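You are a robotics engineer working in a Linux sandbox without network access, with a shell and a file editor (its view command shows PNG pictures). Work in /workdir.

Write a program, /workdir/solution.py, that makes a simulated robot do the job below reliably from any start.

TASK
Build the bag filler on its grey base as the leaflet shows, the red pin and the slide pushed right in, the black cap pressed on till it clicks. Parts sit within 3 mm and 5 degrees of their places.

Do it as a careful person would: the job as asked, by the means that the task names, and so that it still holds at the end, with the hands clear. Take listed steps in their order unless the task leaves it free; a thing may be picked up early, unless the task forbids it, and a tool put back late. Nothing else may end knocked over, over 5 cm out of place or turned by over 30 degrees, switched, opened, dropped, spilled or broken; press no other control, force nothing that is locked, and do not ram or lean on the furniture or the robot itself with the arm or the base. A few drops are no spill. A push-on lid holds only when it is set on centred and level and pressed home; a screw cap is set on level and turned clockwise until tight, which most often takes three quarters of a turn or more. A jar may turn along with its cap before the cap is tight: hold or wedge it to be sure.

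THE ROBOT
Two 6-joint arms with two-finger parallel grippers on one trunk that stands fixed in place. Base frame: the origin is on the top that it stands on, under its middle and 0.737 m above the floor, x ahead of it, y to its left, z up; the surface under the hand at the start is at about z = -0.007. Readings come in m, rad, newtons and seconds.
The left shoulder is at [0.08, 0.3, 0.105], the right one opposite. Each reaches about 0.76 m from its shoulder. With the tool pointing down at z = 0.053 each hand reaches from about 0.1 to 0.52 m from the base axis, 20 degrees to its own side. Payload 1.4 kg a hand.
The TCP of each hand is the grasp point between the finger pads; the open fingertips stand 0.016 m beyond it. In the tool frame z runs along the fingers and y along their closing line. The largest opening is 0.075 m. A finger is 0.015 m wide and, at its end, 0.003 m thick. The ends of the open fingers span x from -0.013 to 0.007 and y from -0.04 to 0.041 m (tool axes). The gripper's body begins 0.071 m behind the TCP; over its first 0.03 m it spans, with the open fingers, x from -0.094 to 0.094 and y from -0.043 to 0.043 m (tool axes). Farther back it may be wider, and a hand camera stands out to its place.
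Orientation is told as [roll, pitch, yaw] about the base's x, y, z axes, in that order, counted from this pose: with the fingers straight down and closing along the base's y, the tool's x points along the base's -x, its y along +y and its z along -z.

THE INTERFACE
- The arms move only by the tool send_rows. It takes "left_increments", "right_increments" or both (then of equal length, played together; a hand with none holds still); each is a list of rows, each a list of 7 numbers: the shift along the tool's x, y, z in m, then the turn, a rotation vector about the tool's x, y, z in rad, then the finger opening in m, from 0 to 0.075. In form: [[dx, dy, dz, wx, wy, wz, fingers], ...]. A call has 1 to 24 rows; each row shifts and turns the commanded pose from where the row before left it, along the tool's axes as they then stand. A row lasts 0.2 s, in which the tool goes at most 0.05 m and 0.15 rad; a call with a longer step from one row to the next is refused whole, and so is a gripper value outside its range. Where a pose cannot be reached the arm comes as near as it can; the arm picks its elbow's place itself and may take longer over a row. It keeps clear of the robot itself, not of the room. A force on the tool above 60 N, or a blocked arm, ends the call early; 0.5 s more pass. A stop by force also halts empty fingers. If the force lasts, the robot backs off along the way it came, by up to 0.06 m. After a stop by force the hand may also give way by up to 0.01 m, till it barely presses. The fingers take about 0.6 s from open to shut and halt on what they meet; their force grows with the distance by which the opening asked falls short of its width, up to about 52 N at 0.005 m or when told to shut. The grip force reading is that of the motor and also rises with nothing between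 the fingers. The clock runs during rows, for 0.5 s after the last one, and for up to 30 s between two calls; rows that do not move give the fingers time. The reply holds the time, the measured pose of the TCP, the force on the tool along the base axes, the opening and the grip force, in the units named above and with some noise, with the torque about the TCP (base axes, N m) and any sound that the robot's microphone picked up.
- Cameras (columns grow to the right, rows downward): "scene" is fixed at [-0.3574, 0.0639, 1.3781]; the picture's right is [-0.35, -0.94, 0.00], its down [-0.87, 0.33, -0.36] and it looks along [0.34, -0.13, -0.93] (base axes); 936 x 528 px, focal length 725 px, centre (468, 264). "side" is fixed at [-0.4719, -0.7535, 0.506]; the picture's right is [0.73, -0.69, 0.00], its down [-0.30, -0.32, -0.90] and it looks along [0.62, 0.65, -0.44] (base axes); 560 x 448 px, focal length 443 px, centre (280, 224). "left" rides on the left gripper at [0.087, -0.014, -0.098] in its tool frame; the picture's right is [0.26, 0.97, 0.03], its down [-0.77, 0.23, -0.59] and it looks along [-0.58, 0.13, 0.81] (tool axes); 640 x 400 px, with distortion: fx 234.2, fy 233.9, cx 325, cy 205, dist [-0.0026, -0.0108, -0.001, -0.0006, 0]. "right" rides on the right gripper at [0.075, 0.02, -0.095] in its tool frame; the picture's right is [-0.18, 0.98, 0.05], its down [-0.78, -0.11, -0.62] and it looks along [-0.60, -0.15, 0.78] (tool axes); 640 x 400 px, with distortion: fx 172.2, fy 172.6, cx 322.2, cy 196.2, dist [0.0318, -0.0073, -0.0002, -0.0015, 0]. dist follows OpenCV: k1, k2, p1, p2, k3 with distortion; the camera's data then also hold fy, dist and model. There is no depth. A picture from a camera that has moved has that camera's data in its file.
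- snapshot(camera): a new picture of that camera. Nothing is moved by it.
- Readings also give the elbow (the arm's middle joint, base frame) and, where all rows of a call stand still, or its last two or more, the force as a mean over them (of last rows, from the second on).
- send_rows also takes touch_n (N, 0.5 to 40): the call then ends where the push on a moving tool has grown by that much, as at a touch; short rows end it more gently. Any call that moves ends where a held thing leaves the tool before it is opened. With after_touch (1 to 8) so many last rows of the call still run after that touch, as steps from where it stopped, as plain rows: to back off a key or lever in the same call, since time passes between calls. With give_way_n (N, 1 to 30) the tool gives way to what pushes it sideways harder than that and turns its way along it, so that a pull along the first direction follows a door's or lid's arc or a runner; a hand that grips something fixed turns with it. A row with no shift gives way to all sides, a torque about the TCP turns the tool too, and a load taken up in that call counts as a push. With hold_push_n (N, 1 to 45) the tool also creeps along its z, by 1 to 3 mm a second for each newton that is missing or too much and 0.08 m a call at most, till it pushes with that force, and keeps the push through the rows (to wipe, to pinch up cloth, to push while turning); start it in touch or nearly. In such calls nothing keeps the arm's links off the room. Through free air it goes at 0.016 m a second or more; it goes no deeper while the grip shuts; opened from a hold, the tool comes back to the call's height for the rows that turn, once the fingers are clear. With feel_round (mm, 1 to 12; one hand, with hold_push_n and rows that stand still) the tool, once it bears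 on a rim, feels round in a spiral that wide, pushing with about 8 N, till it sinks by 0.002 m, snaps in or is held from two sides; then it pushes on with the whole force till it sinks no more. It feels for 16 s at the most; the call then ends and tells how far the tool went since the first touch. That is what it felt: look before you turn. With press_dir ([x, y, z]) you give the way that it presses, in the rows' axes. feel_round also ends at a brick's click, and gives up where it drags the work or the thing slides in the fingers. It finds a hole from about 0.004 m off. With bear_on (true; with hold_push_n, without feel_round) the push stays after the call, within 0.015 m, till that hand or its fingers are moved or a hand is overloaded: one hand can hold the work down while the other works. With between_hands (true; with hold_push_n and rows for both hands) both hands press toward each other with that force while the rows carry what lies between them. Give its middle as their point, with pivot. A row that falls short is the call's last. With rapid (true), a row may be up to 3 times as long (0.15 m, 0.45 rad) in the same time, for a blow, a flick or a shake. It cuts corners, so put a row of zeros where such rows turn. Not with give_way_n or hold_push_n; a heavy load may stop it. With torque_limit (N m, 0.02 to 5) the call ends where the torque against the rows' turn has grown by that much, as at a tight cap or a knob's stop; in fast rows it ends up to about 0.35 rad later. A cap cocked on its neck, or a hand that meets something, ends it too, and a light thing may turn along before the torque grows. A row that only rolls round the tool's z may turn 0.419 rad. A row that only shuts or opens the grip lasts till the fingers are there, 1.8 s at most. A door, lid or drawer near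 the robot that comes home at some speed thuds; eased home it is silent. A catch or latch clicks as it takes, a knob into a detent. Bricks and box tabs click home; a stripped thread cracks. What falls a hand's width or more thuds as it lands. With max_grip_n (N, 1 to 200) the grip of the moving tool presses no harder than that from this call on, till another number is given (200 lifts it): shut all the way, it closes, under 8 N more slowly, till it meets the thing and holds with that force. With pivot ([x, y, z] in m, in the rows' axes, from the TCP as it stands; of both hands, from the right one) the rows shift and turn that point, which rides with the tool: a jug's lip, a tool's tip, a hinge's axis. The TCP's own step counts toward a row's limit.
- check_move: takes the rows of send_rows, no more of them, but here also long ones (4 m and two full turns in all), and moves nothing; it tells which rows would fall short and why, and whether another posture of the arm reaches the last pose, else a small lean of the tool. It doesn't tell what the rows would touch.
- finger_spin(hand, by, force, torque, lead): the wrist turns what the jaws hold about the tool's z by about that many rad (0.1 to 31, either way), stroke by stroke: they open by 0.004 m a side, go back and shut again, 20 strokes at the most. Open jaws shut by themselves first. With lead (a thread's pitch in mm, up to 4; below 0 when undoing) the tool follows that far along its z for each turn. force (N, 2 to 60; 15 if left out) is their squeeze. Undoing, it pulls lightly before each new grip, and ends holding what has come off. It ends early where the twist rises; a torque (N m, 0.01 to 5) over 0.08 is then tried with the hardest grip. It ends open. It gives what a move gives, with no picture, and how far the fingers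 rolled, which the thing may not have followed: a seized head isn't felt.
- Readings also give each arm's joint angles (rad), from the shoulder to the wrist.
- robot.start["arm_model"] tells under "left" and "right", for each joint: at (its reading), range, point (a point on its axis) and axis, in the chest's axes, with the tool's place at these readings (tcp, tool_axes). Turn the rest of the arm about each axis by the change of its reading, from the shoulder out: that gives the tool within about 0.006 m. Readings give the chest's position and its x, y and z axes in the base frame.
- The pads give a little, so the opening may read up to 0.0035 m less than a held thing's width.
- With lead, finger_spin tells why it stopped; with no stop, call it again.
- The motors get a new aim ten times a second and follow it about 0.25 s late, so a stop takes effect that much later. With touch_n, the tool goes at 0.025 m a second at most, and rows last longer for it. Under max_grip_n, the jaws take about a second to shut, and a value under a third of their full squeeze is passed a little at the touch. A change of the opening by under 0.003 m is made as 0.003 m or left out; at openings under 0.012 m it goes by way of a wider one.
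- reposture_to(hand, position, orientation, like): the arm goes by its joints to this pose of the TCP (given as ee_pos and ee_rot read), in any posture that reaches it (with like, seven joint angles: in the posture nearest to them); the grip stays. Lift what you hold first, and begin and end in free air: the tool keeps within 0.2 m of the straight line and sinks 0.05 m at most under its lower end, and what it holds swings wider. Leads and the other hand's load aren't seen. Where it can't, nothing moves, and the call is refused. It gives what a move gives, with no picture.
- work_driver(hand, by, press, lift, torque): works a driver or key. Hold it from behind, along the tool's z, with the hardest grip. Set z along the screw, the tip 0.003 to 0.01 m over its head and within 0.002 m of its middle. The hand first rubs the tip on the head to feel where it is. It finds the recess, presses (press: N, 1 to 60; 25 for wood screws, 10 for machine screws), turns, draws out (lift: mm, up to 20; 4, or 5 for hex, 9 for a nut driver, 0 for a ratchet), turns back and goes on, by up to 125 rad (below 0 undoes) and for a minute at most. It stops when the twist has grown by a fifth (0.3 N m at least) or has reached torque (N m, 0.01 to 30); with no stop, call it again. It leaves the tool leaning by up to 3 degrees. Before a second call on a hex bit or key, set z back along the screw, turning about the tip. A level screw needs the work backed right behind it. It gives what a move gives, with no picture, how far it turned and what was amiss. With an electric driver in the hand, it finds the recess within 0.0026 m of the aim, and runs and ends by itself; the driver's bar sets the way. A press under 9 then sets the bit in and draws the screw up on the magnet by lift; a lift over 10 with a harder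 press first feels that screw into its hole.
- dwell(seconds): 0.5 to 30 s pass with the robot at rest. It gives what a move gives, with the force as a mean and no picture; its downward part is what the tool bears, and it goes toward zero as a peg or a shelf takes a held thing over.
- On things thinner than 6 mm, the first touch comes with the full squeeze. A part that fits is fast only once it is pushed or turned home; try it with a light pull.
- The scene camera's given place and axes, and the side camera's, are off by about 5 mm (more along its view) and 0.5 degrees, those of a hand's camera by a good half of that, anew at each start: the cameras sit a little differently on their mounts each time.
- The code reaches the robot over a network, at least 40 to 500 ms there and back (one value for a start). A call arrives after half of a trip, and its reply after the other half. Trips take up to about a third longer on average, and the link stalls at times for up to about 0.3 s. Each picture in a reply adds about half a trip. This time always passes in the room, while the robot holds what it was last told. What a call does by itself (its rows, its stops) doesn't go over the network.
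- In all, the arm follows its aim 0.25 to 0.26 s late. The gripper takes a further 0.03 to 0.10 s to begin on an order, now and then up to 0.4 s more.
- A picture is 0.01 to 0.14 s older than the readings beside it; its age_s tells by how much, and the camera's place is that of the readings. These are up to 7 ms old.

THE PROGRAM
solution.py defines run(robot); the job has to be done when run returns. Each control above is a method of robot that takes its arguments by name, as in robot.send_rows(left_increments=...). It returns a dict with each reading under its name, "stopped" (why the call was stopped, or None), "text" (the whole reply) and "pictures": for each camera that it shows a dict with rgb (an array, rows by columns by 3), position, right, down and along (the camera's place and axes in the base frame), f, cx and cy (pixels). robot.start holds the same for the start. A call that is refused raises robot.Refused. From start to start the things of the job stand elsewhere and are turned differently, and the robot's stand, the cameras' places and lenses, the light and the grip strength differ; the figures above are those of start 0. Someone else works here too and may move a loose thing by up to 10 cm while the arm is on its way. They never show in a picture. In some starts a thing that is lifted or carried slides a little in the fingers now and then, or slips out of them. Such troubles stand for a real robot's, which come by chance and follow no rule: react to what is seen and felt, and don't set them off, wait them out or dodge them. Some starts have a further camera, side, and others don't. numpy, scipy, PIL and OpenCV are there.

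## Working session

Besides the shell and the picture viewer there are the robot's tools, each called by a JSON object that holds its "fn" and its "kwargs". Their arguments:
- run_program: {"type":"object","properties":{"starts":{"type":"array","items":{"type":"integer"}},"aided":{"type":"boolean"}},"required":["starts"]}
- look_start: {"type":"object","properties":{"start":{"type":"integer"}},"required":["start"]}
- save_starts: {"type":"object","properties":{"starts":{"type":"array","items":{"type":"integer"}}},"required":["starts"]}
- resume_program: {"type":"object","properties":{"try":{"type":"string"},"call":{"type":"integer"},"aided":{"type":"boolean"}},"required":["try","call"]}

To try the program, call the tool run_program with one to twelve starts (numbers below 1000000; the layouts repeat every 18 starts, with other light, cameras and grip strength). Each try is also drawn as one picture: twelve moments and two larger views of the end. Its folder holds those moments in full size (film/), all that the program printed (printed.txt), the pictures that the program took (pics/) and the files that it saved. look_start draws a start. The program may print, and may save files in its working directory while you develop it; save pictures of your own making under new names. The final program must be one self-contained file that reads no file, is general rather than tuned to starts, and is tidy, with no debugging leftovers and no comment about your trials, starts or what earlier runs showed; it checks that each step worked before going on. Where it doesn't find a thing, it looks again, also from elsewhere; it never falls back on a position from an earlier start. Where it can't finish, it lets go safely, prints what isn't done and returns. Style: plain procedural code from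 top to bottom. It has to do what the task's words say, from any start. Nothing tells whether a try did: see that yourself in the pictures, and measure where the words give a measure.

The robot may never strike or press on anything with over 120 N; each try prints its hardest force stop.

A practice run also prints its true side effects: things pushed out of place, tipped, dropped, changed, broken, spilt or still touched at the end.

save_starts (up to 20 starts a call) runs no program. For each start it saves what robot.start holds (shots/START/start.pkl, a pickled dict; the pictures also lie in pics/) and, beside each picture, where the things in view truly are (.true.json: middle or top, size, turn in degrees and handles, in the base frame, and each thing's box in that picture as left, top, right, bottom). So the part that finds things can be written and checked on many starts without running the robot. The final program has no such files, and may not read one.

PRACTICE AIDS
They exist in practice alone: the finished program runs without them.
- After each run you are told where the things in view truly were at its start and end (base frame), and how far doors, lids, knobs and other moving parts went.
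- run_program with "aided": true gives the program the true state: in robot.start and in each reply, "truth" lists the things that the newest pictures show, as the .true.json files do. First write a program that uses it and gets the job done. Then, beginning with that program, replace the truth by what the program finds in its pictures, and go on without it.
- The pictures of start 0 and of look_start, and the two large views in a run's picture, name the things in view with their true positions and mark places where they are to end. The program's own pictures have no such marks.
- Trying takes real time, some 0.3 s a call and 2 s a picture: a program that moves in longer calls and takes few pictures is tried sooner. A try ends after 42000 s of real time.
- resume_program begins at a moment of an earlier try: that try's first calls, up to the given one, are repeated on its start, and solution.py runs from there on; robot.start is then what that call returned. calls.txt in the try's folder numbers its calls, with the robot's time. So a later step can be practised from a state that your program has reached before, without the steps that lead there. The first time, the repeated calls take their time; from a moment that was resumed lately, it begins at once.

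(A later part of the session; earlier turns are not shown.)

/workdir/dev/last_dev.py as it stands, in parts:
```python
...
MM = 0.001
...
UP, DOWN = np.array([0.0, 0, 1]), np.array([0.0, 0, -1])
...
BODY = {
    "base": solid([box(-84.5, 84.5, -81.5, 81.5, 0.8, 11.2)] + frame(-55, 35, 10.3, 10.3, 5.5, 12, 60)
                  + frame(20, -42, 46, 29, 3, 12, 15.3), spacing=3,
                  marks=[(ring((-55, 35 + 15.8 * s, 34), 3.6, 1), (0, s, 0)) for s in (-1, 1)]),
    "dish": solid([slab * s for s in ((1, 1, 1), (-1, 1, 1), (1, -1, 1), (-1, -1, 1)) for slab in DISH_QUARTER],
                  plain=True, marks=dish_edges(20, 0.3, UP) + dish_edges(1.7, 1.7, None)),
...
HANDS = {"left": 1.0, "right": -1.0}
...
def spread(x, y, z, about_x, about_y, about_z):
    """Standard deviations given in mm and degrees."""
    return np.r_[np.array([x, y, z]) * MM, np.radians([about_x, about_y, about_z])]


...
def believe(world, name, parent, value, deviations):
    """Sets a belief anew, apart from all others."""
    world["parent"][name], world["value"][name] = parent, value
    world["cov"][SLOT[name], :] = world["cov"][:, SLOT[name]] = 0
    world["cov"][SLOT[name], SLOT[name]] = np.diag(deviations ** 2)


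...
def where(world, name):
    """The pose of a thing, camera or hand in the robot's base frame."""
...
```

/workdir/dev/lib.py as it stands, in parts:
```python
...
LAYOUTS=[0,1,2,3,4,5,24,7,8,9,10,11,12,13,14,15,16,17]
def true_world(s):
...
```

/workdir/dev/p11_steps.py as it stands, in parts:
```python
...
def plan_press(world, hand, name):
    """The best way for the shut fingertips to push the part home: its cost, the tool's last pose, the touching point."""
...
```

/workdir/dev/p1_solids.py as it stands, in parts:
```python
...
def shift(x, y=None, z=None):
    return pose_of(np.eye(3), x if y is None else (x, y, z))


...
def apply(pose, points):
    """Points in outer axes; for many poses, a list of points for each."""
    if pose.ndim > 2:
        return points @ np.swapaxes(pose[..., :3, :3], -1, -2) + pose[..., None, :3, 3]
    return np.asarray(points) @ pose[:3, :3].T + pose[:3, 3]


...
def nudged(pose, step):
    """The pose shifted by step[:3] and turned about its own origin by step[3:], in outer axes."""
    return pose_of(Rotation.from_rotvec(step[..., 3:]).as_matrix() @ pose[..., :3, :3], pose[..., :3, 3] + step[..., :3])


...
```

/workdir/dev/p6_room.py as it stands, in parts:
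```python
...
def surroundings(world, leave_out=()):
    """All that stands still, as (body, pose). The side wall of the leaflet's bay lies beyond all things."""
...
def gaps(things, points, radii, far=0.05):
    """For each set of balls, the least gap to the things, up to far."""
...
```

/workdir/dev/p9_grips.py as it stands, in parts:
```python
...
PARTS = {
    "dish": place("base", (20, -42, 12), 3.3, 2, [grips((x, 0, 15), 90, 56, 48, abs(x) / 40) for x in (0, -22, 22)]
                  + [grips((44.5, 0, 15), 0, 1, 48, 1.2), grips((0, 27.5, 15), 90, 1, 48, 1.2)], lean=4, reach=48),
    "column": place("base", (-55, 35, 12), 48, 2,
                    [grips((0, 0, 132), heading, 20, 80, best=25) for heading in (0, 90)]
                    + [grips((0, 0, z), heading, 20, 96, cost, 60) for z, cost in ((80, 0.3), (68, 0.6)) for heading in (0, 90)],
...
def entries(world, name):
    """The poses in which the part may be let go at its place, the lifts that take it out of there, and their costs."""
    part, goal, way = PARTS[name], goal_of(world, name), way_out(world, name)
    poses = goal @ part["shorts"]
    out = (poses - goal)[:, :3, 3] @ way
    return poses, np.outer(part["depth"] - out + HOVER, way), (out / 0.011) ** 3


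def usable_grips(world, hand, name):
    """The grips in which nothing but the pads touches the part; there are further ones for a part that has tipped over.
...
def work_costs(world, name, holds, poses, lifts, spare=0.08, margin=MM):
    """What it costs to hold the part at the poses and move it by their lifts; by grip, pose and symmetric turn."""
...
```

```bash
cd /workdir/dev; cat p6_room.py; cat t_plan.py
```

```text
# ---------------------------------------------------------------- room to move

def balls(radius, centres):
    return np.c_[np.array(centres, float), np.full(len(centres), radius)] * MM


LINK_BALLS = {1: balls(52, [(0, 0, z) for z in range(130, 280, 45)]),
              2: balls(48, [(x, 0, 55) for x in range(0, 250, 49)]),
              3: balls(46, [(35, 0, 10), (74, 0, 0), (74, 0, 50), (20, 0, 45)])}
PALM_BALLS = np.vstack([balls(20, [(x, y, -71) for x in (-80, -56, -32, -8) for y in (-27, 0, 27)]),
                        balls(36, [(-44, 0, z) for z in (-105, -130, -155)])])
BAY = solid([box(-900, -500, -900, 500, -50, 900), box(-900, 1200, 105, 500, -50, 900),
             box(590, 1200, -125, 105, -50, 280)], plain=True, spacing=100)
TABLE = solid([box(-2000, 2000, -2000, 2000, -500, 0)], plain=True, spacing=500)


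def hand_balls(world, hand, opening):
    """Balls that cover the gripper and its camera, in the tool's frame."""
    camera = apply(world["mount"][hand], np.array([(-4, 6, -18), (-4, 6, -3)]) * MM) / MM
    fingers = [FINGER[side]["skin"] / MM + [0, side * opening / MM / 2, 0] for side in FINGER]
    stalk = np.linspace(camera[0], (-11, 0, -135), 8)[1:]
    return np.vstack([PALM_BALLS, balls(16, camera), balls(11, stalk), balls(0, np.vstack(fingers))])


def held_by(world, hand):
    return next((name for name in BODY if world["parent"][name] == hand), None)


def surroundings(world, leave_out=()):
    """All that stands still, as (body, pose). The side wall of the leaflet's bay lies beyond all things."""
    things = placed(world, list(leave_out) + [held_by(world, hand) for hand in HANDS]) + STAND
    if known(world, "leaflet"):
        bay = where(world, "leaflet")
        middles = [apply(pose, body["middle"]) for body, pose in placed(world) + STAND]
        things.append((BAY, bay @ shift(min(0.0, apply(inv(bay), middles)[:, 0].min() + 0.41), 0, 0)))
    return things + [(TABLE, where(world, "table"))]


def other_arm(world, hand):
    other = OTHER[hand]
    held = held_by(world, other)
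    return (gripper(where(world, other), world["opening"][other]) + arm_links(world, other)
            + [(CAMERA, where(world, other + " camera"))] + ([(BODY[held], where(world, held))] if held else []))


def gaps(things, points, radii, far=0.05):
    """For each set of balls, the least gap to the things, up to far."""
    flat, reach = points.reshape(-1, 3), np.broadcast_to(radii, points.shape[:-1]).ravel()
    result, squares = np.full(len(flat), far), np.einsum("ij,ij->i", flat, flat)
    for body, pose in things:
        middle = apply(pose, body["middle"])
        near = np.flatnonzero(squares - 2 * flat @ middle + middle @ middle < (body["radius"] + reach + far) ** 2)
        for some in (near[batch] for batch in batches(len(near), 20000)):
            result[some] = np.minimum(result[some], distance(body, apply(inv(pose), flat[some])) - reach[some])
    return result.reshape(points.shape[:-1]).min(-1)


def headroom(world, hand, joints, carried):
    """For each row of joint angles, how high the balls are over the tallest thing whose place is in doubt."""
    tops = [BODY[name]["corners"][:, 2].max() for name in world["doubtful"]]
    if "base" in world["doubtful"]:
        tops += [apply(inv(where(world, "base")) @ where(world, name), BODY[name]["corners"])[:, 2].max() for name in world["built"]]
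    lowest = (apply(tool_pose(root(world, hand), joints), carried[:, :3])[..., 2] - carried[:, 3]).min(1)
    return lowest - where(world, "table")[2, 3] - max(tops, default=0.0)


def shoulder_room(world, hand, joints, carried):
    """For each row of joint angles, the least gap between the balls and the zones round the arms' feet and shoulders
    that the robot keeps out of. Each zone is what lies within a radius of a box. The wrist keeps off the swing's axis."""
    links = link_poses(ROOT[hand], joints - joint_error(world, hand))
    zones = [(links[0], (8, 0, -3), (0, 27, 0), 41), (links[1], (0, 0, 22), (0, 0, 22), 51),
             (links[1], (0, 0, 132), (0, 0, 132), 42), (ROOT[OTHER[hand]], (0, 0, 0), (15, 15, 0), 55)]
    zones += [(ROOT[side], (0, 0, -63), (11, 85, 0), 35) for side in HANDS]
    result = (inv(links[0]) @ links[4])[:, None, 0, 3] - 0.05
    for pose, middle, half, radius in zones:
        beyond = np.maximum(np.abs(apply(inv(pose) @ links[-1], carried[:, :3]) / MM - middle) - half, 0)
        result = np.minimum(result, (np.sqrt(np.einsum("...i,...i", beyond, beyond)) - radius) * MM - carried[:, 3])
    return result.min(1)


def room(world, hand, joints, carried, things):
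    """For each row of joint angles, the least gap between the things and the arm with the balls that it carries."""
    links, sets = link_poses(root(world, hand), joints), {**LINK_BALLS, -1: carried}
    points = np.concatenate([apply(links[i], some[:, :3]) for i, some in sets.items()], 1)
    radii = np.concatenate([some[:, 3] for some in sets.values()])
    return np.minimum(gaps(things, points, radii), shoulder_room(world, hand, joints, carried))


def carried_by(world, hand, opening):
    carried, held = hand_balls(world, hand, opening), held_by(world, hand)
    if held:
        carried = np.vstack([carried, balls(0, apply(world["value"][held], BODY[held]["skin"]) / MM)])
    return carried


def reachable(world, hand, joints, spare=0.0):
    return joint_room(joints - joint_error(world, hand)) > spare


def densely(start, end, step=0.02):
    return np.linspace(start, end, int(np.abs(end - start).max() / step) + 2)


def shortest_way(nodes, passable):
    """The nodes along the shortest passable way from the first node to the second one, or None."""
    lengths, checked = np.linalg.norm((nodes[:, None] - nodes) * [1, 1, 1, 0.6, 0.6, 0.3], axis=2) ** 1.3 + 0.1, set()
    for _ in range(120):
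        before, way = dijkstra(lengths, indices=1, return_predecessors=True)[1], [0]
        while before[way[-1]] >= 0:
            way.append(before[way[-1]])
        if way[-1] != 1:
            break
        for a, b in zip(way, way[1:]):
            if (a, b) not in checked and not passable(densely(nodes[a], nodes[b], 0.04)[1:]).all():
                lengths[a, b] = lengths[b, a] = np.inf
                break
            checked.add((a, b))
        else:
            return nodes[way]
    return None


def route(world, hand, goal):
    """Corners of a free way, in joint angles, from where the arm is to the goal; None if none is found.

    The way may be as tight as its ends are, and has to widen with the distance from them."""
    ends = np.array([true_joints(world, hand), goal])
    carried, things = carried_by(world, hand, world["opening"][hand]), surroundings(world) + other_arm(world, hand)
    tight, low = room(world, hand, ends, carried, things), headroom(world, hand, ends, carried)

    def free(joints):
        offsets = tool_pose(root(world, hand), joints)[:, None] - tool_pose(root(world, hand), ends)
        wider = slope * np.linalg.norm(offsets * [0.07, 0.07, 0.07, 1], axis=(2, 3))
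        gap, height = (np.maximum(tight, 0) + wider).min(1), (low + 2 * wider).min(1)
        return ((room(world, hand, joints, carried, things) > np.minimum(gap - 2.5 * MM, 0.018))
                & (headroom(world, hand, joints, carried) > np.minimum(height - 2.5 * MM, 0.038)))

    for width, slope in ((0.5, 0.25), (1.0, 0.15), (1.5, 0.06)) if tight[1] > -2.5 * MM else ():
        if free(densely(*ends, 0.04)[1:]).all():
            return ends
        share = np.clip(world["dice"].uniform(-0.4, 1.4, (160, 1)), 0, 1)
        detour = world["dice"].normal([0, -0.3, -0.15, 0.1, 0, 0], [0.2, 0.3, 0.3, 0.3, 0.2, 0.2], (160, 6))
        nodes = ends[0] + share * (ends[1] - ends[0]) + width * detour * world["dice"].uniform(0.3, 1, (160, 1))
        nodes = nodes[reachable(world, hand, nodes, 0.05)]
        corners = shortest_way(np.vstack([ends, nodes[free(nodes)]]), free)
        if corners is not None:
            return corners
    return None


from lib import *
def one(s):
    w=true_world(s); out=[]; t0=time.time()
    for n in PARTS:
        txt=''
        for k in range(4):
            m,p=plan_step(w,n)
            if not np.isfinite(p['cost']): txt+='NONE'; p=None; break
            if m!=n: txt+=f"[{m} {p['cost']:.1f}]"
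            z=p['grip']['pose'][:3,2]
            txt+=f"{p['hand'][0]}{np.degrees(np.arccos(abs(z[2]))):.0f}"+(f":{p['cost']:.1f}" if not len(p['spots']) else '>')
            if not len(p['spots']): break
            w['value'][m]=inv(where(w,'table'))@p['spots'][0]
        if p and PARTS[n]['force']:
            believe(w,n,p['hand'],inv(p['grip']['pose']),spread(1,1,1,1,1,1)); e=destination(w,n,p,*entries(w,n)); sh=inv(goal_of(w,n))@e
            believe(w,n,PARTS[n]['parent'],PARTS[n]['pose']@sh,spread(1,1,1,1,1,1)); r=min([plan_press(w,h,n) for h in HANDS],key=lambda r:r['cost']); c,ax=r['cost'],r['tool']
            txt+=f" s{np.linalg.norm(sh[:3,3])*1e3:.0f}"*(n=='pin')+f" p{c:.1f}"+(f"/{np.degrees(np.arccos(-ax[2,2])):.0f}" if n=='cap' else '')
        believe(w,n,PARTS[n]['parent'],PARTS[n]['pose'],spread(1,1,1,1,1,1)); w['built'].append(n); out.append(txt)
    return f'{s%18:2d} '+' | '.join(out)+f' {time.time()-t0:.0f}s'
from multiprocessing import Pool
print(*PARTS)
with Pool(2) as p:
    for l in p.imap(one,list(map(int,sys.argv[1:])) or LAYOUTS): print(l,flush=True)
```

```bash
cd /workdir/dev; cat p7_move.py; sed -n 1,200p lib.py | cut -c1-220
```

```text
# ---------------------------------------------------------------- moving

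PARKED = np.array([0.0, -0.15, -0.85, 1.1, 0.0, 0.0])
LOOKOUT = np.array([0.0, -0.2, 0.0, 1.47, 0.0, 0.0])
HIGH = 0.22
STIFFNESS = np.array([80.0, 80, 80, 10, 10, 10])
MOST_SAG = spread(12, 12, 15, 4.5, 4.5, 4.5)
SHAKE = np.radians([0.4, 0.8, -0.8, 0.8, -0.5, 0.5])
FADING = np.array([1.6, 1.3, 1.1, 0.9, 0.7, 0.5, 0.3, 0])


def take_in(world, reply):
    world["reply"] = reply
    for sound in re.findall(r"\b(snap|click|pop)\b", reply["text"]):
        world["clicked"] = sound != "pop"
    for hand in HANDS:
        note_hand(world, hand, read_pose(reply, hand))
        world["opening"][hand] = reply[hand + "_opening"]


def lose(world, name, how):
    """Notes where a part has left the fingers against the plan, and breaks off the work on it with a RuntimeError."""
    world["fallen"][name] = where(world, name)[:2, 3]
    world["doubtful"].add(name)
    forget(world, name)
    raise RuntimeError(f"the {name} {how}")


def check_holds(world):
    for hand in HANDS:
        if held_by(world, hand) and world["opening"][hand] < 0.5 * world["held width"]:
            lose(world, held_by(world, hand), "has slipped out of the fingers")


def aims_for(world, hand, joints, leads=0.0):
    """The poses to command for true joint angles, with these leads and the one that bears the held part."""
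    held = held_by(world, hand)
    middle = apply(world["value"][held], BODY[held]["skin"].mean(0)) if held else np.zeros(3)
    leads = leads + torques_for(hand, joints, middle, UP * WEIGHT.get(held, 0)) / STIFFNESS
    return tool_pose(ROOT[hand], np.clip(joints - joint_error(world, hand) - droop(hand, joints) + leads, LOWEST, HIGHEST))


def shaking(sizes):
    """Leads that go to and fro from row to row, which keeps the joints from sticking."""
    return np.outer(sizes * (-1.0) ** np.arange(len(sizes)), SHAKE)


def sag(world, hand):
    """How far the commanded pose lies beyond the one that should hold the hand where it is."""
    return between(aims_for(world, hand, true_joints(world, hand)), world["aim"][hand])


def row_lengths(steps):
    return np.maximum(np.linalg.norm(steps[:, :3], axis=1) / 0.045, np.linalg.norm(steps[:, 3:], axis=1) / 0.135)


def send(world, hand, aims):
    """Commands the poses, one a row, with further rows where a step is too long. Gives what was amiss, or None."""
    before = np.concatenate([world["aim"][hand][None], aims[:-1]])
    steps = between(before, aims)
    counts = (row_lengths(steps) / 1.05).astype(int) + 1
    aims = np.concatenate([nudged(pose, step * np.arange(1, count + 1)[:, None] / count)
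                           for pose, step, count in zip(before, steps, counts)])
    for first in range(0, len(aims), 24):
        poses = np.concatenate([world["aim"][hand][None], aims[first:first + 24]])
        rows = np.c_[between(np.eye(4), inv(poses[:-1]) @ poses[1:]), np.full(len(poses) - 1, world["jaws"][hand])]
        try:
            reply = world["robot"].send_rows(**{hand + "_increments": rows.tolist()})
        except world["robot"].Refused:
            return "refused"
        take_in(world, reply)
        amiss = reply["stopped"] or ("out of reach" if "out of reach" in reply["text"] else None)
        world["aim"][hand] = world["read"][hand] if amiss else poses[-1]
        check_holds(world)
        if amiss:
            return amiss
    return None


def paced(world, hand, legs, pace):
    """The poses to command, row by row, for legs that are dense lists of true joint angles. Rests between legs."""
    aims, last = [], world["aim"][hand]
    for leg in legs:
        poses = np.concatenate([last[None], aims_for(world, hand, leg)])
        steps = between(poses[:-1], poses[1:])
        lengths = row_lengths(steps)
        ends = np.cumsum(lengths + 1e-9)
        stops = np.linspace(0, ends[-1], int(ends[-1] / pace) + 2)[1:]
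        index = np.minimum(np.searchsorted(ends, stops), len(ends) - 1)
        share = 1 - (ends[index] - stops) / (lengths[index] + 1e-9)
        aims += [last] * bool(aims) + list(nudged(poses[index], steps[index] * share[:, None]))
        last = aims[-1]
    return np.array(aims)


def straight(world, hand, end):
    """Joint angles along the tool's straight way to a pose."""
    start = where(world, hand)
    return joints_for(root(world, hand), nudged(start, np.linspace(0, 1, 25)[1:, None] * between(start, end)))


def missed_by(world, hand, pose):
    """How far the hand is from the pose, with a degree counted as a millimetre and a half."""
    miss = between(where(world, hand), pose)
    return np.linalg.norm(miss * [1, 1, 1, 0.085, 0.085, 0.085])


def glide(world, hand, pose, within=1.5 * MM, pace=0.5):
    """Goes straight to the pose and settles there with a fading shake, making up for the sag. Tells whether it is there.

    The commanded pose is then reckoned without that sag, so that later moves make up for it too."""
    ahead = np.zeros(6)
    for count in range(1, 5):
        leg = straight(world, hand, pose)
        if not reachable(world, hand, leg).all():
            return False
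        aims = np.concatenate([paced(world, hand, [leg], pace), aims_for(world, hand, leg[-1], shaking(FADING))])
        if send(world, hand, nudged(aims, ahead)):
            return False
        ahead += (np.clip(sag(world, hand), -MOST_SAG, MOST_SAG) - ahead) / np.sqrt(count)
        if missed_by(world, hand, pose) < within + MM * (count - 1):
            world["aim"][hand] = nudged(world["aim"][hand], -ahead)
            return True
    return False


def set_jaws(world, hand, opening):
    if opening != world["jaws"][hand]:
        world["jaws"][hand] = opening
        send(world, hand, world["aim"][hand][None])


def travel(world, hand, goal, opening=None):
    """Takes the arm round all obstacles to the joint angles. Tells whether it got there.

    For a new opening, the fingers close before the move or open after it."""
    opening = world["jaws"][hand] if opening is None else opening
    set_jaws(world, hand, min(opening, world["jaws"][hand]))
    for _ in range(3):
        if (np.abs(sag(world, hand)) > MOST_SAG).any():
            world["aim"][hand] = nudged(world["aim"][hand], -sag(world, hand))
        corners = route(world, hand, goal)
        if corners is not None:
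            legs = [densely(a, b) for a, b in zip(corners, corners[1:])]
            if not send(world, hand, paced(world, hand, legs, 1.0)):
                set_jaws(world, hand, opening)
                return True
    return False


def rise(world, hand):
    """Lifts the hand straight up over all loose things; it leans outward as far as the wrist needs."""
    start, joints = where(world, hand), true_joints(world, hand)
    lean = max(0.0, joints[1:4].sum() - 1.22) * np.array([np.sin(joints[0]), -np.cos(joints[0]), 0])
    return start[2, 3] > HIGH or glide(world, hand, nudged(start, np.r_[0, 0, HIGH - start[2, 3], lean]), 0.02)


def park(world, hand):
    """Raises the arm and swings it away from the work, out of the other one's way. Tells whether it did."""
    now, options = true_joints(world, hand), PARKED + np.outer(np.arange(-4, 5) * 0.3, np.eye(6)[0])
    busy = np.linspace(shoulder(OTHER[hand]), where(world, "base")[:3, 3], 6)
    nearest = np.linalg.norm((tool_pose(root(world, hand), options)[:, None, :3, 3] - busy)[..., :2], axis=2).min(1)
    free = room(world, hand, options, carried_by(world, hand, 0.075), surroundings(world) + other_arm(world, hand))
    costs = 8 * np.maximum(0.3 - nearest, 0) + 200 * np.maximum(0.045 - free, 0) + 0.2 * np.abs(options[:, 0] - now[0])
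    return any(np.abs(now - goal).max() < 0.1 or travel(world, hand, goal) for goal in options[np.argsort(costs)[:3]])


def exert(world, hand, poses, forces=np.zeros(3), point=np.zeros(3), shake=0.0):
    """Commands true tool poses, one a row, with the lead that makes a point of the tool press with the forces.

    Gives what was amiss, or None."""
    joints = joints_for(root(world, hand), np.array(poses))
    if not reachable(world, hand, joints, -0.15).all():
        return "out of reach"
    leads = torques_for(hand, joints, point, forces) / STIFFNESS + shaking(shake * np.ones(len(poses)))
    return send(world, hand, aims_for(world, hand, joints, leads))


import pickle,json,glob,os,sys,time
ORDER=open('/workdir/dev/order.txt').read().split()
for f in ORDER: exec(compile(open(f'/workdir/dev/{f}.py').read(),f,'exec'))
np.set_printoptions(precision=2,suppress=True,linewidth=200)
TRUE={'base':'filler base','dish':'spill dish','column':'filler column','pin':'red locking pin','head':'filler head','cap':'column cap','spout':'bag spout','slide':'portion slide','cover':'slide cover','hopper':'cracker 
def truth(s):
    out={}
    for f in glob.glob(f'/workdir/shots/{s}/pics/*.true.json'):
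        for t in json.load(open(f))['things']: out[t['name']]=t
    return {n:out[k] for n,k in TRUE.items() if k in out}
def true_pose(n,t):
    R=turn(2,np.radians(t['yaw']))
    if n=='pin': R=R@turn(0,-np.pi/2)
    return shift(t['centre'])@R@shift(-BODY[n]['middle'])
class Stub:
    def __init__(s,n): s.start=pickle.load(open(f'/workdir/shots/{n}/start.pkl','rb'))
STARTS=sorted(int(f.split('/')[-2]) for f in glob.glob('/workdir/shots/*/start.pkl'))
def tile(ims,w):
    ims=list(ims)
    while len(ims)%w: ims.append(np.zeros_like(ims[0]))
    return np.vstack([np.hstack(ims[i:i+w]) for i in range(0,len(ims),w)])
def draw(world,view,names,px=360,centre=None,size=None,label='',dots=True):
    cam=where(world,view['camera']); n=names[0]
    c=apply(where(world,n),BODY[n]['middle']) if centre is None else centre; size=size or BODY[n]['radius']*2.3+.01
    e=cam[:3,3]; z=unit(c-e); x=unit(np.cross(z,[0.001,0,1])); y=np.cross(z,x)
    a,b=np.meshgrid(*[np.linspace(-size/2,size/2,px)]*2)
    uv=project(view,apply(inv(cam),c+a[...,None]*x+b[...,None]*y)); im=sample(view['rgb'],uv)*in_picture(view,uv,0)[...,None]
    im=((im.clip(0,255)/255)**0.65*255).astype('u1')[...,::-1].copy()
    for k,(n,o,P,T) in enumerate(edge_pieces(world,view,shapes_of([n for n in names if known(world,n)])) if dots else []):
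        d=apply(where(world,n),P)-e; d=d/(d@z)[:,None]*np.linalg.norm(c-e)
        for u,v in zip(d@x,d@y): cv2.circle(im,(int(((u/size+.5)*(px-1))*16),int(((v/size+.5)*(px-1))*16)),12,[(255,0,255),(0,200,0),(0,120,255)][k%3],-1,cv2.LINE_AA,4)
    cv2.putText(im,str(label),(4,16),0,0.5,(0,0,0),3); cv2.putText(im,str(label),(4,16),0,0.5,(0,255,255),1)
    return im
U=np.array([1e3]*3+[57.3]*3)
LAYOUTS=[0,1,2,3,4,5,24,7,8,9,10,11,12,13,14,15,16,17]
def true_world(s):
    w=new_world(Stub(s)); T={}
    for k in STARTS:
        if k%18==s%18: T={**truth(k),**T}
    T.update(truth(s)); z=T['base']['foot_top_z'][0]; w['value']['table']=shift(0,0,z); d=spread(1,1,.3,.2,.2,1)
    for n,t in T.items():
        p=true_pose(n,t)
        if n=='column' and t['tilt']>45: p=shift(t['centre'])@turn(2,np.radians(t['yaw']))@turn(0,np.pi/2)@shift(-BODY[n]['middle'])
        if n in('board','leaflet'): p[2,3]=z
        believe(w,n,'table',shift(0,0,-z)@p,d)
    if 'board' not in T: believe(w,'board','table',shift(where(w,'pin')[:3,3]*[1,1,0])@turn(2,np.radians(T['pin']['yaw']))@shift(.0705,.126,0),d)
    if 'leaflet' not in T: believe(w,'leaflet','table',shift(where(w,'base')[:3,3]*[1,1,0]+[.33,0,0])@turn(2,-1.62),d)
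    w['doubtful']=set(); w['rightmost']=min(p[1,3] for _,p in placed(w)); return w
def plot(series,w=420,h=300,xl=None,yl=None,label=''):
    im=np.full((h,w,3),255,'u1'); A=np.vstack([np.c_[x,y] for x,y in series]); xl=xl or (A[:,0].min(),A[:,0].max()); yl=yl or (A[:,1].min(),A[:,1].max())
    P=lambda x,y:(int((np.clip(x,*xl)-xl[0])/(xl[1]-xl[0])*(w-20)+10),int(h-10-(np.clip(y,*yl)-yl[0])/(yl[1]-yl[0])*(h-20)))
    cv2.line(im,P(0,yl[0]),P(0,yl[1]),(200,)*3); cv2.line(im,P(xl[0],0),P(xl[1],0),(200,)*3); cv2.rectangle(im,(0,0),(w-1,h-1),(0,0,0))
    for k,(x,y) in enumerate(series):
        for a,b in zip(x,y): cv2.circle(im,P(a,b),2,[(200,0,0),(0,0,220),(0,150,0),(0,0,0)][k%4],-1)
    cv2.putText(im,f'{label} x{xl[0]:.2g}..{xl[1]:.2g} y{yl[0]:.2g}..{yl[1]:.2g}',(6,14),0,0.45,(0,0,0)); return im
def run_dir(r): return sorted(glob.glob(f'/workdir/runs/{r}*'))[0]
def load_view(r,i):
    v=pickle.load(open(f'{run_dir(r)}/view_{i:04d}.pkl','rb')); v['rgb']=v['rgb'].astype('f4'); v['tone']=np.sqrt(cv2.GaussianBlur(v['rgb'],(0,0),0.6)+8)*8; return v
def load_fits(r):
    out=[]; f=open(f'{run_dir(r)}/fits.pkl','rb')
    while f.peek(1):
        i,names,m,b,a,T=pickle.load(f); b['cov']=b['cov'].astype(float); out.append(dict(id=i,names=names,match=m,before=b,after={**b,**a},truth=T))
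    return out
def show(r,items,px=400,cols=4,dots=True):
    """items: (view id, names[, centre offset in first's frame (mm), size mm])"""
    F=load_fits(r); ims=[]
    for it in items:
        f=[f for f in F if f['id']==it[0]][-1]; v=load_view(r,it[0]); w={**f['after'],'read':v['read']}; names=it[1].split('+')
        c,s=(apply(where(w,names[0]),np.array(it[2])*MM),it[3]*MM) if len(it)>2 else (None,None)
        for d in ([0,1] if dots==2 else [dots]): ims.append(draw(w,v,names,px,c,s,f"{it[0]} {f['match']:.2f}",d))
    cv2.imwrite('/workdir/v/a.png',tile(ims,cols))
def load_survey(s):
    st,V,T=pickle.load(open(glob.glob(f'/workdir/runs/*_start{s}/survey.pkl')[-1],'rb'))
    for v in V: v['rgb']=cv2.imdecode(v['rgb'],1).astype('f4'); v['tone']=np.sqrt(cv2.GaussianBlur(v['rgb'],(0,0),0.6)+8)*8
    r=Stub.__new__(Stub); r.start=st; return r,V,{**truth(s),**T}
def joint_log(r):
    """per send_rows call: n, hand, commanded joints per row, measured joints before and after, reply"""
    L=pickle.load(open(run_dir(r)+'/log.pkl','rb')); out=[]; aim={}; last={}
    s=int(run_dir(r).split('start')[-1]); 
    if os.path.exists(run_dir(r)+'/start.pkl'): st=pickle.load(open(run_dir(r)+'/start.pkl','rb'))
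    else: st={h:read_pose(Stub(s).start,h) for h in HANDS}
    aim=dict(st); last=dict(st)
    for n,name,kw,rep in L:
        if name!='send_rows': continue
        h='left' if 'left_increments' in kw else 'right'; P=[aim[h]]
        for row in kw[h+'_increments']: P.append(P[-1]@nudged(np.eye(4),np.array(row[:6])))
        now=read_pose(rep,h); out.append((n,h,joints_for(h,np.array(P)),joints_for(h,last[h]),joints_for(h,now),rep)); last[h]=now
        aim[h]=now if rep['stopped'] or 'out of reach' in rep['text'] else P[-1]
    return out
def joint_read(rep,h):
    q=np.array(rep[h+'_joint angles']); s=HANDS[h]; return np.array([-s*q[0],q[1],q[3]-np.pi/2,q[4],s*(q[5]-np.pi/2),-s*q[6]])
def load_cp(r,label):
    w=pickle.load(open(glob.glob(f'{run_dir(r)}/cp_*{label}.pkl')[0],'rb')); s=int(run_dir(r).split('start')[-1])
    w['fallen']=w.get('fallen') if isinstance(w.get('fallen'),dict) else {}; w['robot']=Stub(s if s in STARTS else [k for k in STARTS if k%18==s%18][0]); return w
def reads_at(r,n):
    L=pickle.load(open(run_dir(r)+'/log.pkl','rb')); rep=[l[3] for l in L if l[0]<=n and l[1]=='send_rows'][-1]; return {h:read_pose(rep,h) for h in HANDS},rep
def log(*a): print(*a)
def truth_at(r,c,n):
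    out=None
    for k,name,kw,rep in pickle.load(open(run_dir(r)+'/log.pkl','rb')):
        if k<=c and rep.get('truth'):
            for t in (rep['truth']['things'] if isinstance(rep['truth'],dict) else rep['truth']):
                if t['name']==TRUE[n]: out=(t['centre'],t['tilt'],t['yaw'])
    return out
```

```bash
cd /workdir/dev; export OMP_NUM_THREADS=1 OPENBLAS_NUM_THREADS=1; cat moves.py; python3 moves.py '0[23]*' 2>&1 | grep -i base | cut -c1-200 | tail -50
```

```text
import os
"""true moves of things other than the part being worked on"""
import sys,pickle,glob,re,numpy as np
TRUE={'base':'filler base','dish':'spill dish','column':'filler column','pin':'red locking pin','head':'filler head','cap':'column cap','spout':'bag spout','slide':'portion slide','cover':'slide cover','hopper':'cracker hopper','lid':'hopper lid','board':'filler parts board','leaflet':'filler leaflet'}
N={v:k for k,v in TRUE.items()}; ORD=list(TRUE)[1:11]
for d in sorted(sum([glob.glob(f'/workdir/runs/{r}') for r in sys.argv[1:]],[])):
    if not os.path.exists(d+"/log.pkl"): continue
    L=pickle.load(open(d+'/log.pkl','rb')); cps=sorted((int(m[1]),m[2]) for m in (re.search(r'cp_(\d+)_(\w+)',f) for f in glob.glob(d+'/cp_*'))); last={}; out=[]
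    for n,name,kw,rep in L:
        if name!='snapshot' or not rep.get('truth'): continue
        ts=rep['truth']['things'] if isinstance(rep['truth'],dict) else rep['truth']; cur=([c for k,c in cps if k<n] or ['survey'])[-1]; T={N.get(t['name'],t['name']):t for t in ts if sum(u['name']==t['name'] for u in ts)==1 and 'nut' not in t['name']}
        for k,t in T.items():
            p=np.r_[np.array(t['centre'])*1e3,t['yaw']]; built=k in ORD and cur in ORD and ORD.index(k)<ORD.index(cur)
            if built:
                if 'base' not in T: continue
                b=T['base']; a=np.radians(b['yaw']); p=p-np.r_[np.array(b['centre'])*1e3,b['yaw']]; p[:2]=p[:2]@np.array([[np.cos(a),-np.sin(a)],[np.sin(a),np.cos(a)]])
            key=(k,built)
            if key in last and k!=cur:
                e=p-last[key][0]; e[3]=(e[3]+180)%360-180
                if np.abs(e[:3]).max()>2.6 or (abs(e[3])>2.5 and k not in('pin','cap','lid','spout','hopper')): out.append(f'{last[key][1]}-{n}({cur}) {k} {e.round().astype(int).tolist()}'.replace(', ',','))
                else: p=last[key][0]
            last[key]=(p,n)
    print(d.split('/')[-1],'; '.join(out))
023_start2 35-38(survey) base [-63,10,0,1]; 38-40(survey) base [-10,1,0,0]
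023_start4 185-192(pin) base [11,-2,0,-1]; 225-233(pin) dish [5,-13,26,17]; 234-236(head) dish [-12,8,-22,-10]
023_start7 131-143(pin) base [5,1,0,1]
025_start1 368-370(cap) base [-2,-13,0,-2]; 395-399(cap) spout [0,0,50,0]; 399-401(cap) spout [340,191,18,16]; 401-403(cap) spout [-5,1,-40,-1]; 403-411(cap) spout [4,0,-28,1]; 430-434(cap) spout [-1,
026_start11 124-126(dish) base [-1,-15,30,0]; 126-128(dish) base [5,15,-30,-1]; 172-174(dish) base [-1,-5,0,2]; 195-197(dish) base [4,0,37,1]; 197-202(dish) base [-54,72,-37,5]
028_start15 174-178(pin) head [3,-2,56,1]; 178-180(pin) head [155,197,61,30]; 180-184(pin) head [29,56,-128,-54]; 200-204(pin) board [-1,3,0,-1]; 286-290(pin) base [-3,38,0,-1]; 295-299(pin) base [5,7
028_start3 270-282(pin) base [17,-3,0,-7]; 384-386(head) spout [7,7,0,3]
029_start20 38-40(survey) base [-53,25,0,0]; 110-114(column) head [5,6,0,-8]; 224-228(pin) head [-1,-6,0,0]; 244-249(pin) head [2,-2,51,1]; 249-251(pin) head [-158,195,-17,77]; 251-253(pin) head [-2,3
029_start25 403-410(pin) base [5,15,0,-5]; 419-426(pin) base [5,-1,0,-2]; 435-442(pin) base [4,-2,0,-1]; 453-460(pin) base [11,10,0,-6]; 691-697(spout) leaflet [6,1,0,-1]
030_start37 192-197(pin) base [3,4,0,1]; 210-218(pin) dish [1,-3,0,0]
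030_start38 279-281(pin) base [3,0,0,-1]
030_start43 184-190(head) board [1,3,0,1]; 520-527(dish) black arm grip [8,4,0,1]; 548-557(dish) base [-1,5,0,-3]; 548-557(dish) column [2,3,0,-3]; 548-557(dish) head [0,5,3,-2]; 548-557(dish) spout [
030_start44 234-236(pin) base [3,-1,0,-1]; 238-240(pin) base [5,1,0,0]
036_start51 33-35(survey) base [-51,20,0,1]; 124-128(pin) head [0,1,53,0]; 128-130(pin) head [167,149,16,87]; 130-132(pin) head [-4,-4,-50,0]; 132-139(pin) head [6,6,-30,1]; 152-157(pin) board [2,15,0
036_start53 33-35(survey) base [-52,10,0,0]; 193-195(pin) base [4,-4,0,-2]; 195-200(pin) base [-7,-4,0,3]
```

{"fn": "save_starts", "kwargs": {"starts": [207]}}

```text
shots/207: start.pkl, pics/000_scene.true.json, pics/000_right.true.json, pics/000_left.true.json, pics/000_side.true.json
```

```bash
cd /workdir/dev; export OMP_NUM_THREADS=1 OPENBLAS_NUM_THREADS=1; cat > t.py <<'E'
from lib import *
w=true_world(207)
print(where(w,'base')[:3,3])
w['value']['base']=nudged(w['value']['base'],np.array([-.041,-.019,0,0,0,-.035]))
for n in ['dish','column','pin','head','cap']:
    believe(w,n,PARTS[n]['parent'],PARTS[n]['pose'],spread(1,1,1,1,1,1)); w['built'].append(n)
for name in ['spout','slide','cover','hopper','lid']:
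    holds = [grip for hand in HANDS for grip in usable_grips(w, hand, name)]
    prices, (poses, lifts, outs) = np.array([grip["cost"] for grip in holds]), entries(w, name)
    here = work_costs(w, name, holds, where(w, name)[None], UP*.05, 0.06, -4 * MM)[:, 0].min(1)
    L=np.array([g['hand']=='left' for g in holds])
    for spare,margin in ((.08,1),(.04,1),(.02,-1.5),(0,-4),(0,-10),(0,-20)):
        giving=(work_costs(w, name, holds, poses, lifts,spare,margin*MM).min(2) + outs).min(1)
        print(name,spare,margin,'take',here[L].min(),here[~L].min(),'give',giving[L].min(),giving[~L].min(), np.isfinite(giving).sum())
    n=name;believe(w,n,PARTS[n]['parent'],PARTS[n]['pose'],spread(1,1,1,1,1,1)); w['built'].append(n)
E
python3 t.py
```

```text
[ 0.24  0.31 -0.01]
spout 0.08 1 take 0.15448622789297745 0.15498991314802466 give inf inf 0
spout 0.04 1 take 0.15448622789297745 0.15498991314802466 give 1.3490628783253822 inf 2
spout 0.02 -1.5 take 0.15448622789297745 0.15498991314802466 give 0.7817780496335415 inf 12
spout 0 -4 take 0.15448622789297745 0.15498991314802466 give 0.7817780496335415 inf 12
spout 0 -10 take 0.15448622789297745 0.15498991314802466 give 0.7817780496335415 10.979629280259052 24
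spout 0 -20 take 0.15448622789297745 0.15498991314802466 give 0.7817780496335415 10.979629280259052 24
slide 0.08 1 take 0.13162749124539258 0.1316080887862479 give inf 0.17756545789707767 3
slide 0.04 1 take 0.13162749124539258 0.1316080887862479 give inf 0.17756545789707767 3
slide 0.02 -1.5 take 0.13162749124539258 0.1316080887862479 give 5.821748914642695 0.17756545789707767 6
slide 0 -4 take 0.13162749124539258 0.1316080887862479 give 0.8358256457519664 0.17756545789707767 8
slide 0 -10 take 0.13162749124539258 0.1316080887862479 give 0.8358256457519664 0.17756545789707767 8
slide 0 -20 take 0.13162749124539258 0.1316080887862479 give 0.8358256457519664 0.17756545789707767 8
cover 0.08 1 take 0.06526603781008347 inf give 0.260247564159328 0.5426901732295558 46
cover 0.04 1 take 0.06526603781008347 inf give 0.260247564159328 0.5426901732295558 74
cover 0.02 -1.5 take 0.06526603781008347 inf give 0.260247564159328 0.5426901732295558 94
cover 0 -4 take 0.06526603781008347 inf give 0.260247564159328 0.5426901732295558 108
cover 0 -10 take 0.06526603781008347 inf give 0.260247564159328 0.5426901732295558 108
cover 0 -20 take 0.06526603781008347 inf give 0.260247564159328 0.5426901732295558 108
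hopper 0.08 1 take 0.04591551483268466 0.026449345954756096 give 0.5140620221704096 inf 6
hopper 0.04 1 take 0.04591551483268466 0.026449345954756096 give 0.5140620221704096 inf 8
hopper 0.02 -1.5 take 0.04591551483268466 0.026449345954756096 give 0.5140620221704096 inf 8
hopper 0 -4 take 0.04591551483268466 0.026449345954756096 give 0.5140620221704096 inf 12
hopper 0 -10 take 0.04591551483268466 0.026449345954756096 give 0.5140620221704096 inf 12
hopper 0 -20 take 0.04591551483268466 0.026449345954756096 give 0.5140620221704096 inf 12
lid 0.08 1 take 0.01974644720064969 0.10300016221129205 give 0.7075773412207609 inf 6
lid 0.04 1 take 0.01974644720064969 0.10300016221129205 give 0.7075773412207609 inf 6
lid 0.02 -1.5 take 0.01974644720064969 0.10300016221129205 give 0.7075773412207609 inf 12
lid 0 -4 take 0.01974644720064969 0.10300016221129205 give 0.7075773412207609 inf 12
lid 0 -10 take 0.01974644720064969 0.10300016221129205 give 0.7075773412207609 inf 12
lid 0 -20 take 0.01974644720064969 0.10300016221129205 give 0.7075773412207609 inf 12
```

```bash
cd /workdir/dev; export OMP_NUM_THREADS=1 OPENBLAS_NUM_THREADS=1; mkdir -p bak12; cp p*.py m6.py bak12/; cat > t_moved.py <<'E'
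from lib import *
def giving(w,name,spare,margin):
    holds = [grip for hand in HANDS for grip in usable_grips(w, hand, name)]
    prices, (poses, lifts, outs) = np.array([grip["cost"] for grip in holds]), entries(w, name)
    return ((work_costs(w, name, holds, poses, lifts,spare,margin).min(2) + outs).min(1)+prices).min()
def moved_world(s,k):
    w=true_world(s); rng=np.random.default_rng(100*s+k); things=surroundings(w,['base'])[:-1]; b=w['value']['base']
    if k==0: return w,np.zeros(3)
    for _ in range(300):
        a=rng.uniform(0,6.28); d=rng.uniform(.04,.1)*np.array([np.cos(a),np.sin(a),0])
        if gaps(things,apply(shift(np.outer([.5,1],d))@where(w,'base'),np.vstack([BODY['base']['skin'],BODY['base']['inside'][:500]])),0.0).min()>.008: break
    else: return None,None
    w['value']['base']=shift(d)@b; return w,d
def one(a):
    s,k=a; w,d=moved_world(s,k)
    if w is None: return f'{s%18} none'
    out=[]
    for n in PARTS:
        c=giving(w,n,.08,MM); txt=f'{c:.1f}'
        if not np.isfinite(c): txt=f'{n}:({giving(w,n,.03,0):.1f})'
        believe(w,n,PARTS[n]['parent'],PARTS[n]['pose']@PARTS[n]['shorts'][0],spread(1,1,1,1,1,1))
        if PARTS[n]['force']: txt+=f"p{min(plan_press(w,h,n)['cost'] for h in HANDS):.1f}"
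        believe(w,n,PARTS[n]['parent'],PARTS[n]['pose'],spread(1,1,1,1,1,1)); w['built'].append(n); out.append(txt)
    return f"{s%18:2d} {(d[:2]*1e3).round()} {(where(w,'base')[:2,3]*1e3).round()} "+' '.join(out)
if __name__=='__main__':
    from multiprocessing import Pool
    print(*PARTS)
    with Pool(2) as p:
        for l in p.imap(one,[(s,k) for s in LAYOUTS for k in (1,2,3,4)]): print(l,flush=True)
E
time python3 t_moved.py > moved.txt 2>&1; cat moved.txt
```

```text
dish column pin head cap spout slide cover hopper lid
 0 [-25.  61.] [217. -63.] 0.2 0.2 0.4p1.3 1.5 0.7p4.1 0.8 0.7p1.5 0.6 1.3 1.4
 0 [-4. 58.] [238. -66.] 0.2 0.2 0.4p1.3 1.5 0.7p4.1 0.8 0.7p1.5 0.5 1.3 1.4
 0 [-17.  77.] [225. -47.] 0.2 0.1 0.4p1.3 1.4 0.7p4.1 1.0 0.7p1.4 0.6 1.3 1.4
 0 [-31.  43.] [211. -81.] 0.2 0.2 0.4p1.2 1.7 0.7p4.2 0.8 0.7p1.5 0.6 1.3 1.4
 1 [-41.   8.] [207. 193.] 0.3 1.5 2.3p2.0 1.5 1.0p4.1 1.3 1.1p0.8 0.8 1.7 1.6
 1 [-33. -28.] [215. 157.] 0.2 1.4 1.4p1.7 1.5 1.0p4.0 1.1 1.0p0.8 0.7 1.5 1.5
 1 [-20.  49.] [228. 234.] 0.2 1.3 2.7p2.3 1.0 0.8p4.0 1.0 1.5p0.8 0.8 1.7 1.6
 1 [-37.  42.] [211. 227.] 0.7 1.4 2.7p2.7 1.3 1.0p4.8 1.3 1.4p0.8 0.9 2.4 1.7
 2 [-75.   6.] [263.  89.] 0.2 0.2 0.8p1.0 0.8 0.6p4.5 0.7 0.8p0.6 0.7 1.3 1.3
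 2 [-38.  55.] [300. 138.] 0.2 0.5 1.0p1.0 0.6 0.5p4.5 0.5 1.0p0.5 0.7 1.3 1.3
 2 [18. 44.] [356. 127.] 0.3 1.2 1.0p0.9 0.5 0.5p5.4 0.5 1.2p0.4 0.7 1.3 1.3
 2 [-39.  19.] [299. 102.] 0.2 0.6 0.7p0.9 0.6 0.5p4.7 0.5 1.0p0.5 0.7 1.3 1.3
 3 [-42.  30.] [294.  81.] 0.2 0.1 0.6p0.9 0.7 0.6p4.8 0.6 0.9p0.5 0.7 1.3 1.3
 3 [-18.  45.] [318.  96.] 0.2 0.0 0.6p0.9 0.7 0.5p4.9 0.6 1.0p0.5 0.7 1.3 1.3
 3 [-83.  35.] [253.  86.] 0.2 0.1 0.7p1.0 0.8 0.7p4.4 0.7 0.8p0.7 0.7 1.3 1.3
 3 [-58.  52.] [278. 103.] 0.2 0.1 0.8p1.0 0.7 0.6p4.5 0.6 1.0p0.6 0.7 1.3 1.3
 4 [-22. -59.] [321. 273.] 0.3 0.0 1.0p0.9 0.5 0.4p4.4 0.4 1.1p0.8 0.7 1.3 1.3
 4 [-33. -24.] [310. 308.] 0.3 0.0 1.0p1.0 0.5 0.5p4.3 0.5 1.2p0.8 0.7 1.4 1.3
 4 [-44. -39.] [299. 293.] 0.3 0.0 1.3p1.3 0.5 0.5p4.3 0.5 1.2p0.9 0.7 1.4 1.3
 4 [-43.  27.] [300. 359.] 0.2 0.1 1.0p0.8 0.6 0.6p4.4 0.5 1.3p0.7 0.7 1.4 1.3
 5 [-64.  36.] [194.  10.] 0.2 0.1 0.4p1.3 1.6 0.6p4.3 0.8 0.7p1.3 0.6 1.3 1.4
 5 [-44.   1.] [214. -25.] 0.2 0.2 0.4p1.3 1.6 0.7p4.2 0.9 0.7p1.5 0.6 1.4 1.4
 5 [-47.  29.] [211.   3.] 0.2 0.1 0.4p1.4 1.5 0.6p4.3 0.8 0.7p1.4 0.6 1.3 1.4
 5 [-74.  -7.] [184. -33.] 0.2 0.2 0.4p1.3 2.1 0.7p4.1 1.0 0.7p1.4 0.6 1.4 1.4
 6 [-45.  -2.] [284. 114.] 0.2 0.1 0.7p1.0 0.9 0.7p4.4 0.8 1.0p0.7 0.7 1.3 1.3
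 6 [-46.   1.] [283. 117.] 0.2 0.1 0.7p1.0 0.9 0.7p4.3 0.8 1.0p0.7 0.7 1.3 1.3
 6 [-59.  16.] [270. 132.] 0.2 0.1 1.1p1.0 0.9 0.7p4.2 0.8 1.0p0.7 0.7 1.3 1.3
 6 [-78.  15.] [251. 131.] 0.2 0.1 1.0p1.1 1.0 0.8p4.2 0.9 1.0p0.8 0.7 1.4 1.3
 7 [-33.  79.] [257. 334.] 0.3 0.1 1.2p1.1 0.8 0.7p4.2 0.8 1.6p1.4 0.9 1.7 1.6
 7 [-22.  66.] [268. 321.] 0.3 0.1 1.4p1.1 0.7 0.6p4.3 0.7 1.5p1.2 0.9 1.6 1.6
 7 [-15.  41.] [275. 296.] 0.3 0.1 1.5p1.0 0.7 0.6p4.3 0.7 1.4p1.0 0.8 1.6 1.5
 7 [-68.  62.] [222. 317.] 1.7 0.1 1.8p1.4 1.0 0.8p4.3 1.3 1.9p1.5 1.1 2.5 1.8
 8 [51. 28.] [325. -94.] 0.2 0.3 0.6p0.8 1.2 0.7p6.4 0.8 0.7p0.5 0.6 1.2 1.3
 8 [39. 27.] [313. -95.] 0.2 0.3 0.6p0.9 1.3 0.7p6.0 0.8 0.7p0.5 0.6 1.2 1.3
 8 [-64.  51.] [210. -71.] 0.2 0.1 0.7p1.1 1.2 0.5p4.8 1.0 0.7p1.0 0.6 1.4 1.4
 8 [-54.  16.] [ 220. -106.] 0.2 0.1 0.7p1.1 1.4 0.6p4.5 1.0 0.8p0.8 0.7 1.5 1.4
 9 [-43. -26.] [202. 284.] 1.5 0.1 pin:(13.2)p2.0 1.0 0.9p4.8 spout:(1.2) 1.7p1.3 1.1 2.6 2.2
 9 [-54. -12.] [191. 298.] 1.6 0.3 5.7p2.3 1.7 1.0p5.5 spout:(inf) 1.9p1.6 1.2 hopper:(2.8) lid:(inf)
 9 [-21. -35.] [224. 275.] 0.7 0.1 pin:(6.8)p1.6 0.9 0.7p4.0 1.0 1.7p1.2 0.9 2.4 1.7
 9 [-53.   4.] [192. 314.] 2.4 0.3 2.1p2.0 1.6 1.0p5.1 spout:(inf) slide:(inf)p1.8 1.3 hopper:(2.8) lid:(inf)
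10 [-31. -27.] [289. 261.] 0.3 0.0 2.0p1.0 0.6 0.5p4.2 0.6 1.3p0.8 0.7 1.5 1.4
10 [-45.  42.] [275. 330.] 0.3 0.1 1.0p1.0 0.7 0.6p4.2 0.7 1.4p1.2 0.8 1.6 1.5
10 [  1. -83.] [321. 205.] 0.2 0.0 1.1p1.0 0.5 0.4p4.5 0.5 1.2p0.6 0.7 1.3 1.3
10 [-66. -62.] [254. 226.] 0.6 0.1 3.1p1.3 0.7 0.6p4.1 0.8 1.3p1.0 0.7 1.6 1.5
11 [-72.  11.] [219. -62.] 0.2 0.2 0.3p1.4 2.0 0.7p4.0 0.8 0.7p1.7 0.6 1.3 1.4
11 [-44.  17.] [247. -56.] 0.2 0.2 0.3p1.5 1.5 0.7p4.0 0.8 0.7p1.8 0.6 1.3 1.4
11 [11. 84.] [302.  11.] 0.3 0.2 0.4p1.6 1.1 0.7p4.7 0.9 1.0p1.8 0.6 1.3 1.3
11 [-42.   3.] [249. -70.] 0.2 0.2 0.3p1.5 1.4 0.7p4.0 0.8 0.8p1.8 0.6 1.3 1.4
12 [  7. -85.] [317.  23.] 0.2 0.2 0.7p0.9 1.2 0.8p5.2 0.9 0.8p0.5 0.8 1.5 1.3
12 [ 20. -39.] [330.  69.] 0.2 0.2 0.7p0.9 1.0 0.7p4.9 0.9 0.9p0.5 0.7 1.4 1.3
12 [-35. -24.] [275.  84.] 0.2 0.2 0.8p0.9 1.1 0.8p4.3 0.9 0.7p0.6 0.7 1.3 1.3
12 [-20. -45.] [290.  63.] 0.2 0.2 0.8p0.9 1.2 0.8p4.6 0.9 0.7p0.6 0.7 1.3 1.3
13 none
13 none
13 none
13 none
14 [-58. -26.] [261. 148.] 0.2 0.0 1.0p1.2 0.7 0.6p4.2 0.6 1.0p0.7 0.7 1.4 1.3
14 [-63.  19.] [256. 193.] 0.2 0.0 2.1p1.4 0.7 0.6p4.1 0.7 1.3p0.8 0.7 1.5 1.4
14 [ -4. -46.] [315. 128.] 0.2 0.0 0.6p0.9 0.6 0.4p4.6 0.5 1.0p0.5 0.7 1.3 1.3
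14 [-84.  10.] [235. 184.] 0.2 0.1 2.0p1.6 0.8 0.6p4.0 0.8 1.0p1.0 0.7 1.5 1.5
15 [-95.  -7.] [209.  26.] 0.3 0.2 0.7p0.6 0.6 0.7p5.4 0.5 1.2p0.5 0.7 1.4 1.4
15 [23. 50.] [327.  83.] 0.2 1.5 1.4p0.8 0.9 0.8p7.2 0.7 1.0p0.5 0.7 1.3 1.3
15 [-56. -20.] [248.  13.] 0.3 0.2 0.7p0.6 0.7 0.7p6.0 0.5 1.2p0.4 0.7 1.3 1.4
15 [-94.  18.] [210.  51.] 0.3 0.2 0.7p0.6 0.6 0.7p5.1 0.5 1.2p0.5 0.7 1.4 1.4
16 [ -1. -76.] [327.  36.] 0.3 0.1 0.6p0.9 0.9 0.7p6.1 0.7 0.9p0.5 0.8 1.5 1.3
16 [-38.  22.] [290. 134.] 0.2 0.0 0.8p1.1 0.6 0.5p4.5 0.6 1.0p0.6 0.7 1.3 1.3
16 [-45.  35.] [283. 147.] 0.2 0.0 0.9p1.1 0.6 0.5p4.3 0.6 1.0p0.6 0.7 1.3 1.3
16 [-35.  25.] [293. 137.] 0.2 0.0 0.8p1.1 0.6 0.5p4.5 0.5 1.0p0.6 0.7 1.3 1.3
17 [-48.  34.] [272. 266.] 0.2 0.0 2.7p1.3 0.7 0.6p4.1 0.7 1.4p0.8 0.7 1.5 1.4
17 [-19. -38.] [301. 194.] 0.2 0.0 1.5p1.2 0.7 0.5p4.2 0.6 1.4p0.6 0.7 1.3 1.3
17 [-49. -67.] [271. 165.] 0.2 0.1 1.3p1.1 0.9 0.7p4.1 0.8 1.1p0.7 0.7 1.4 1.3
17 [-42.   3.] [278. 235.] 0.2 0.0 2.5p1.5 0.7 0.6p4.1 0.7 1.5p0.7 0.7 1.4 1.4
real	8m36.337s
user	16m31.862s
sys	0m16.009s
```

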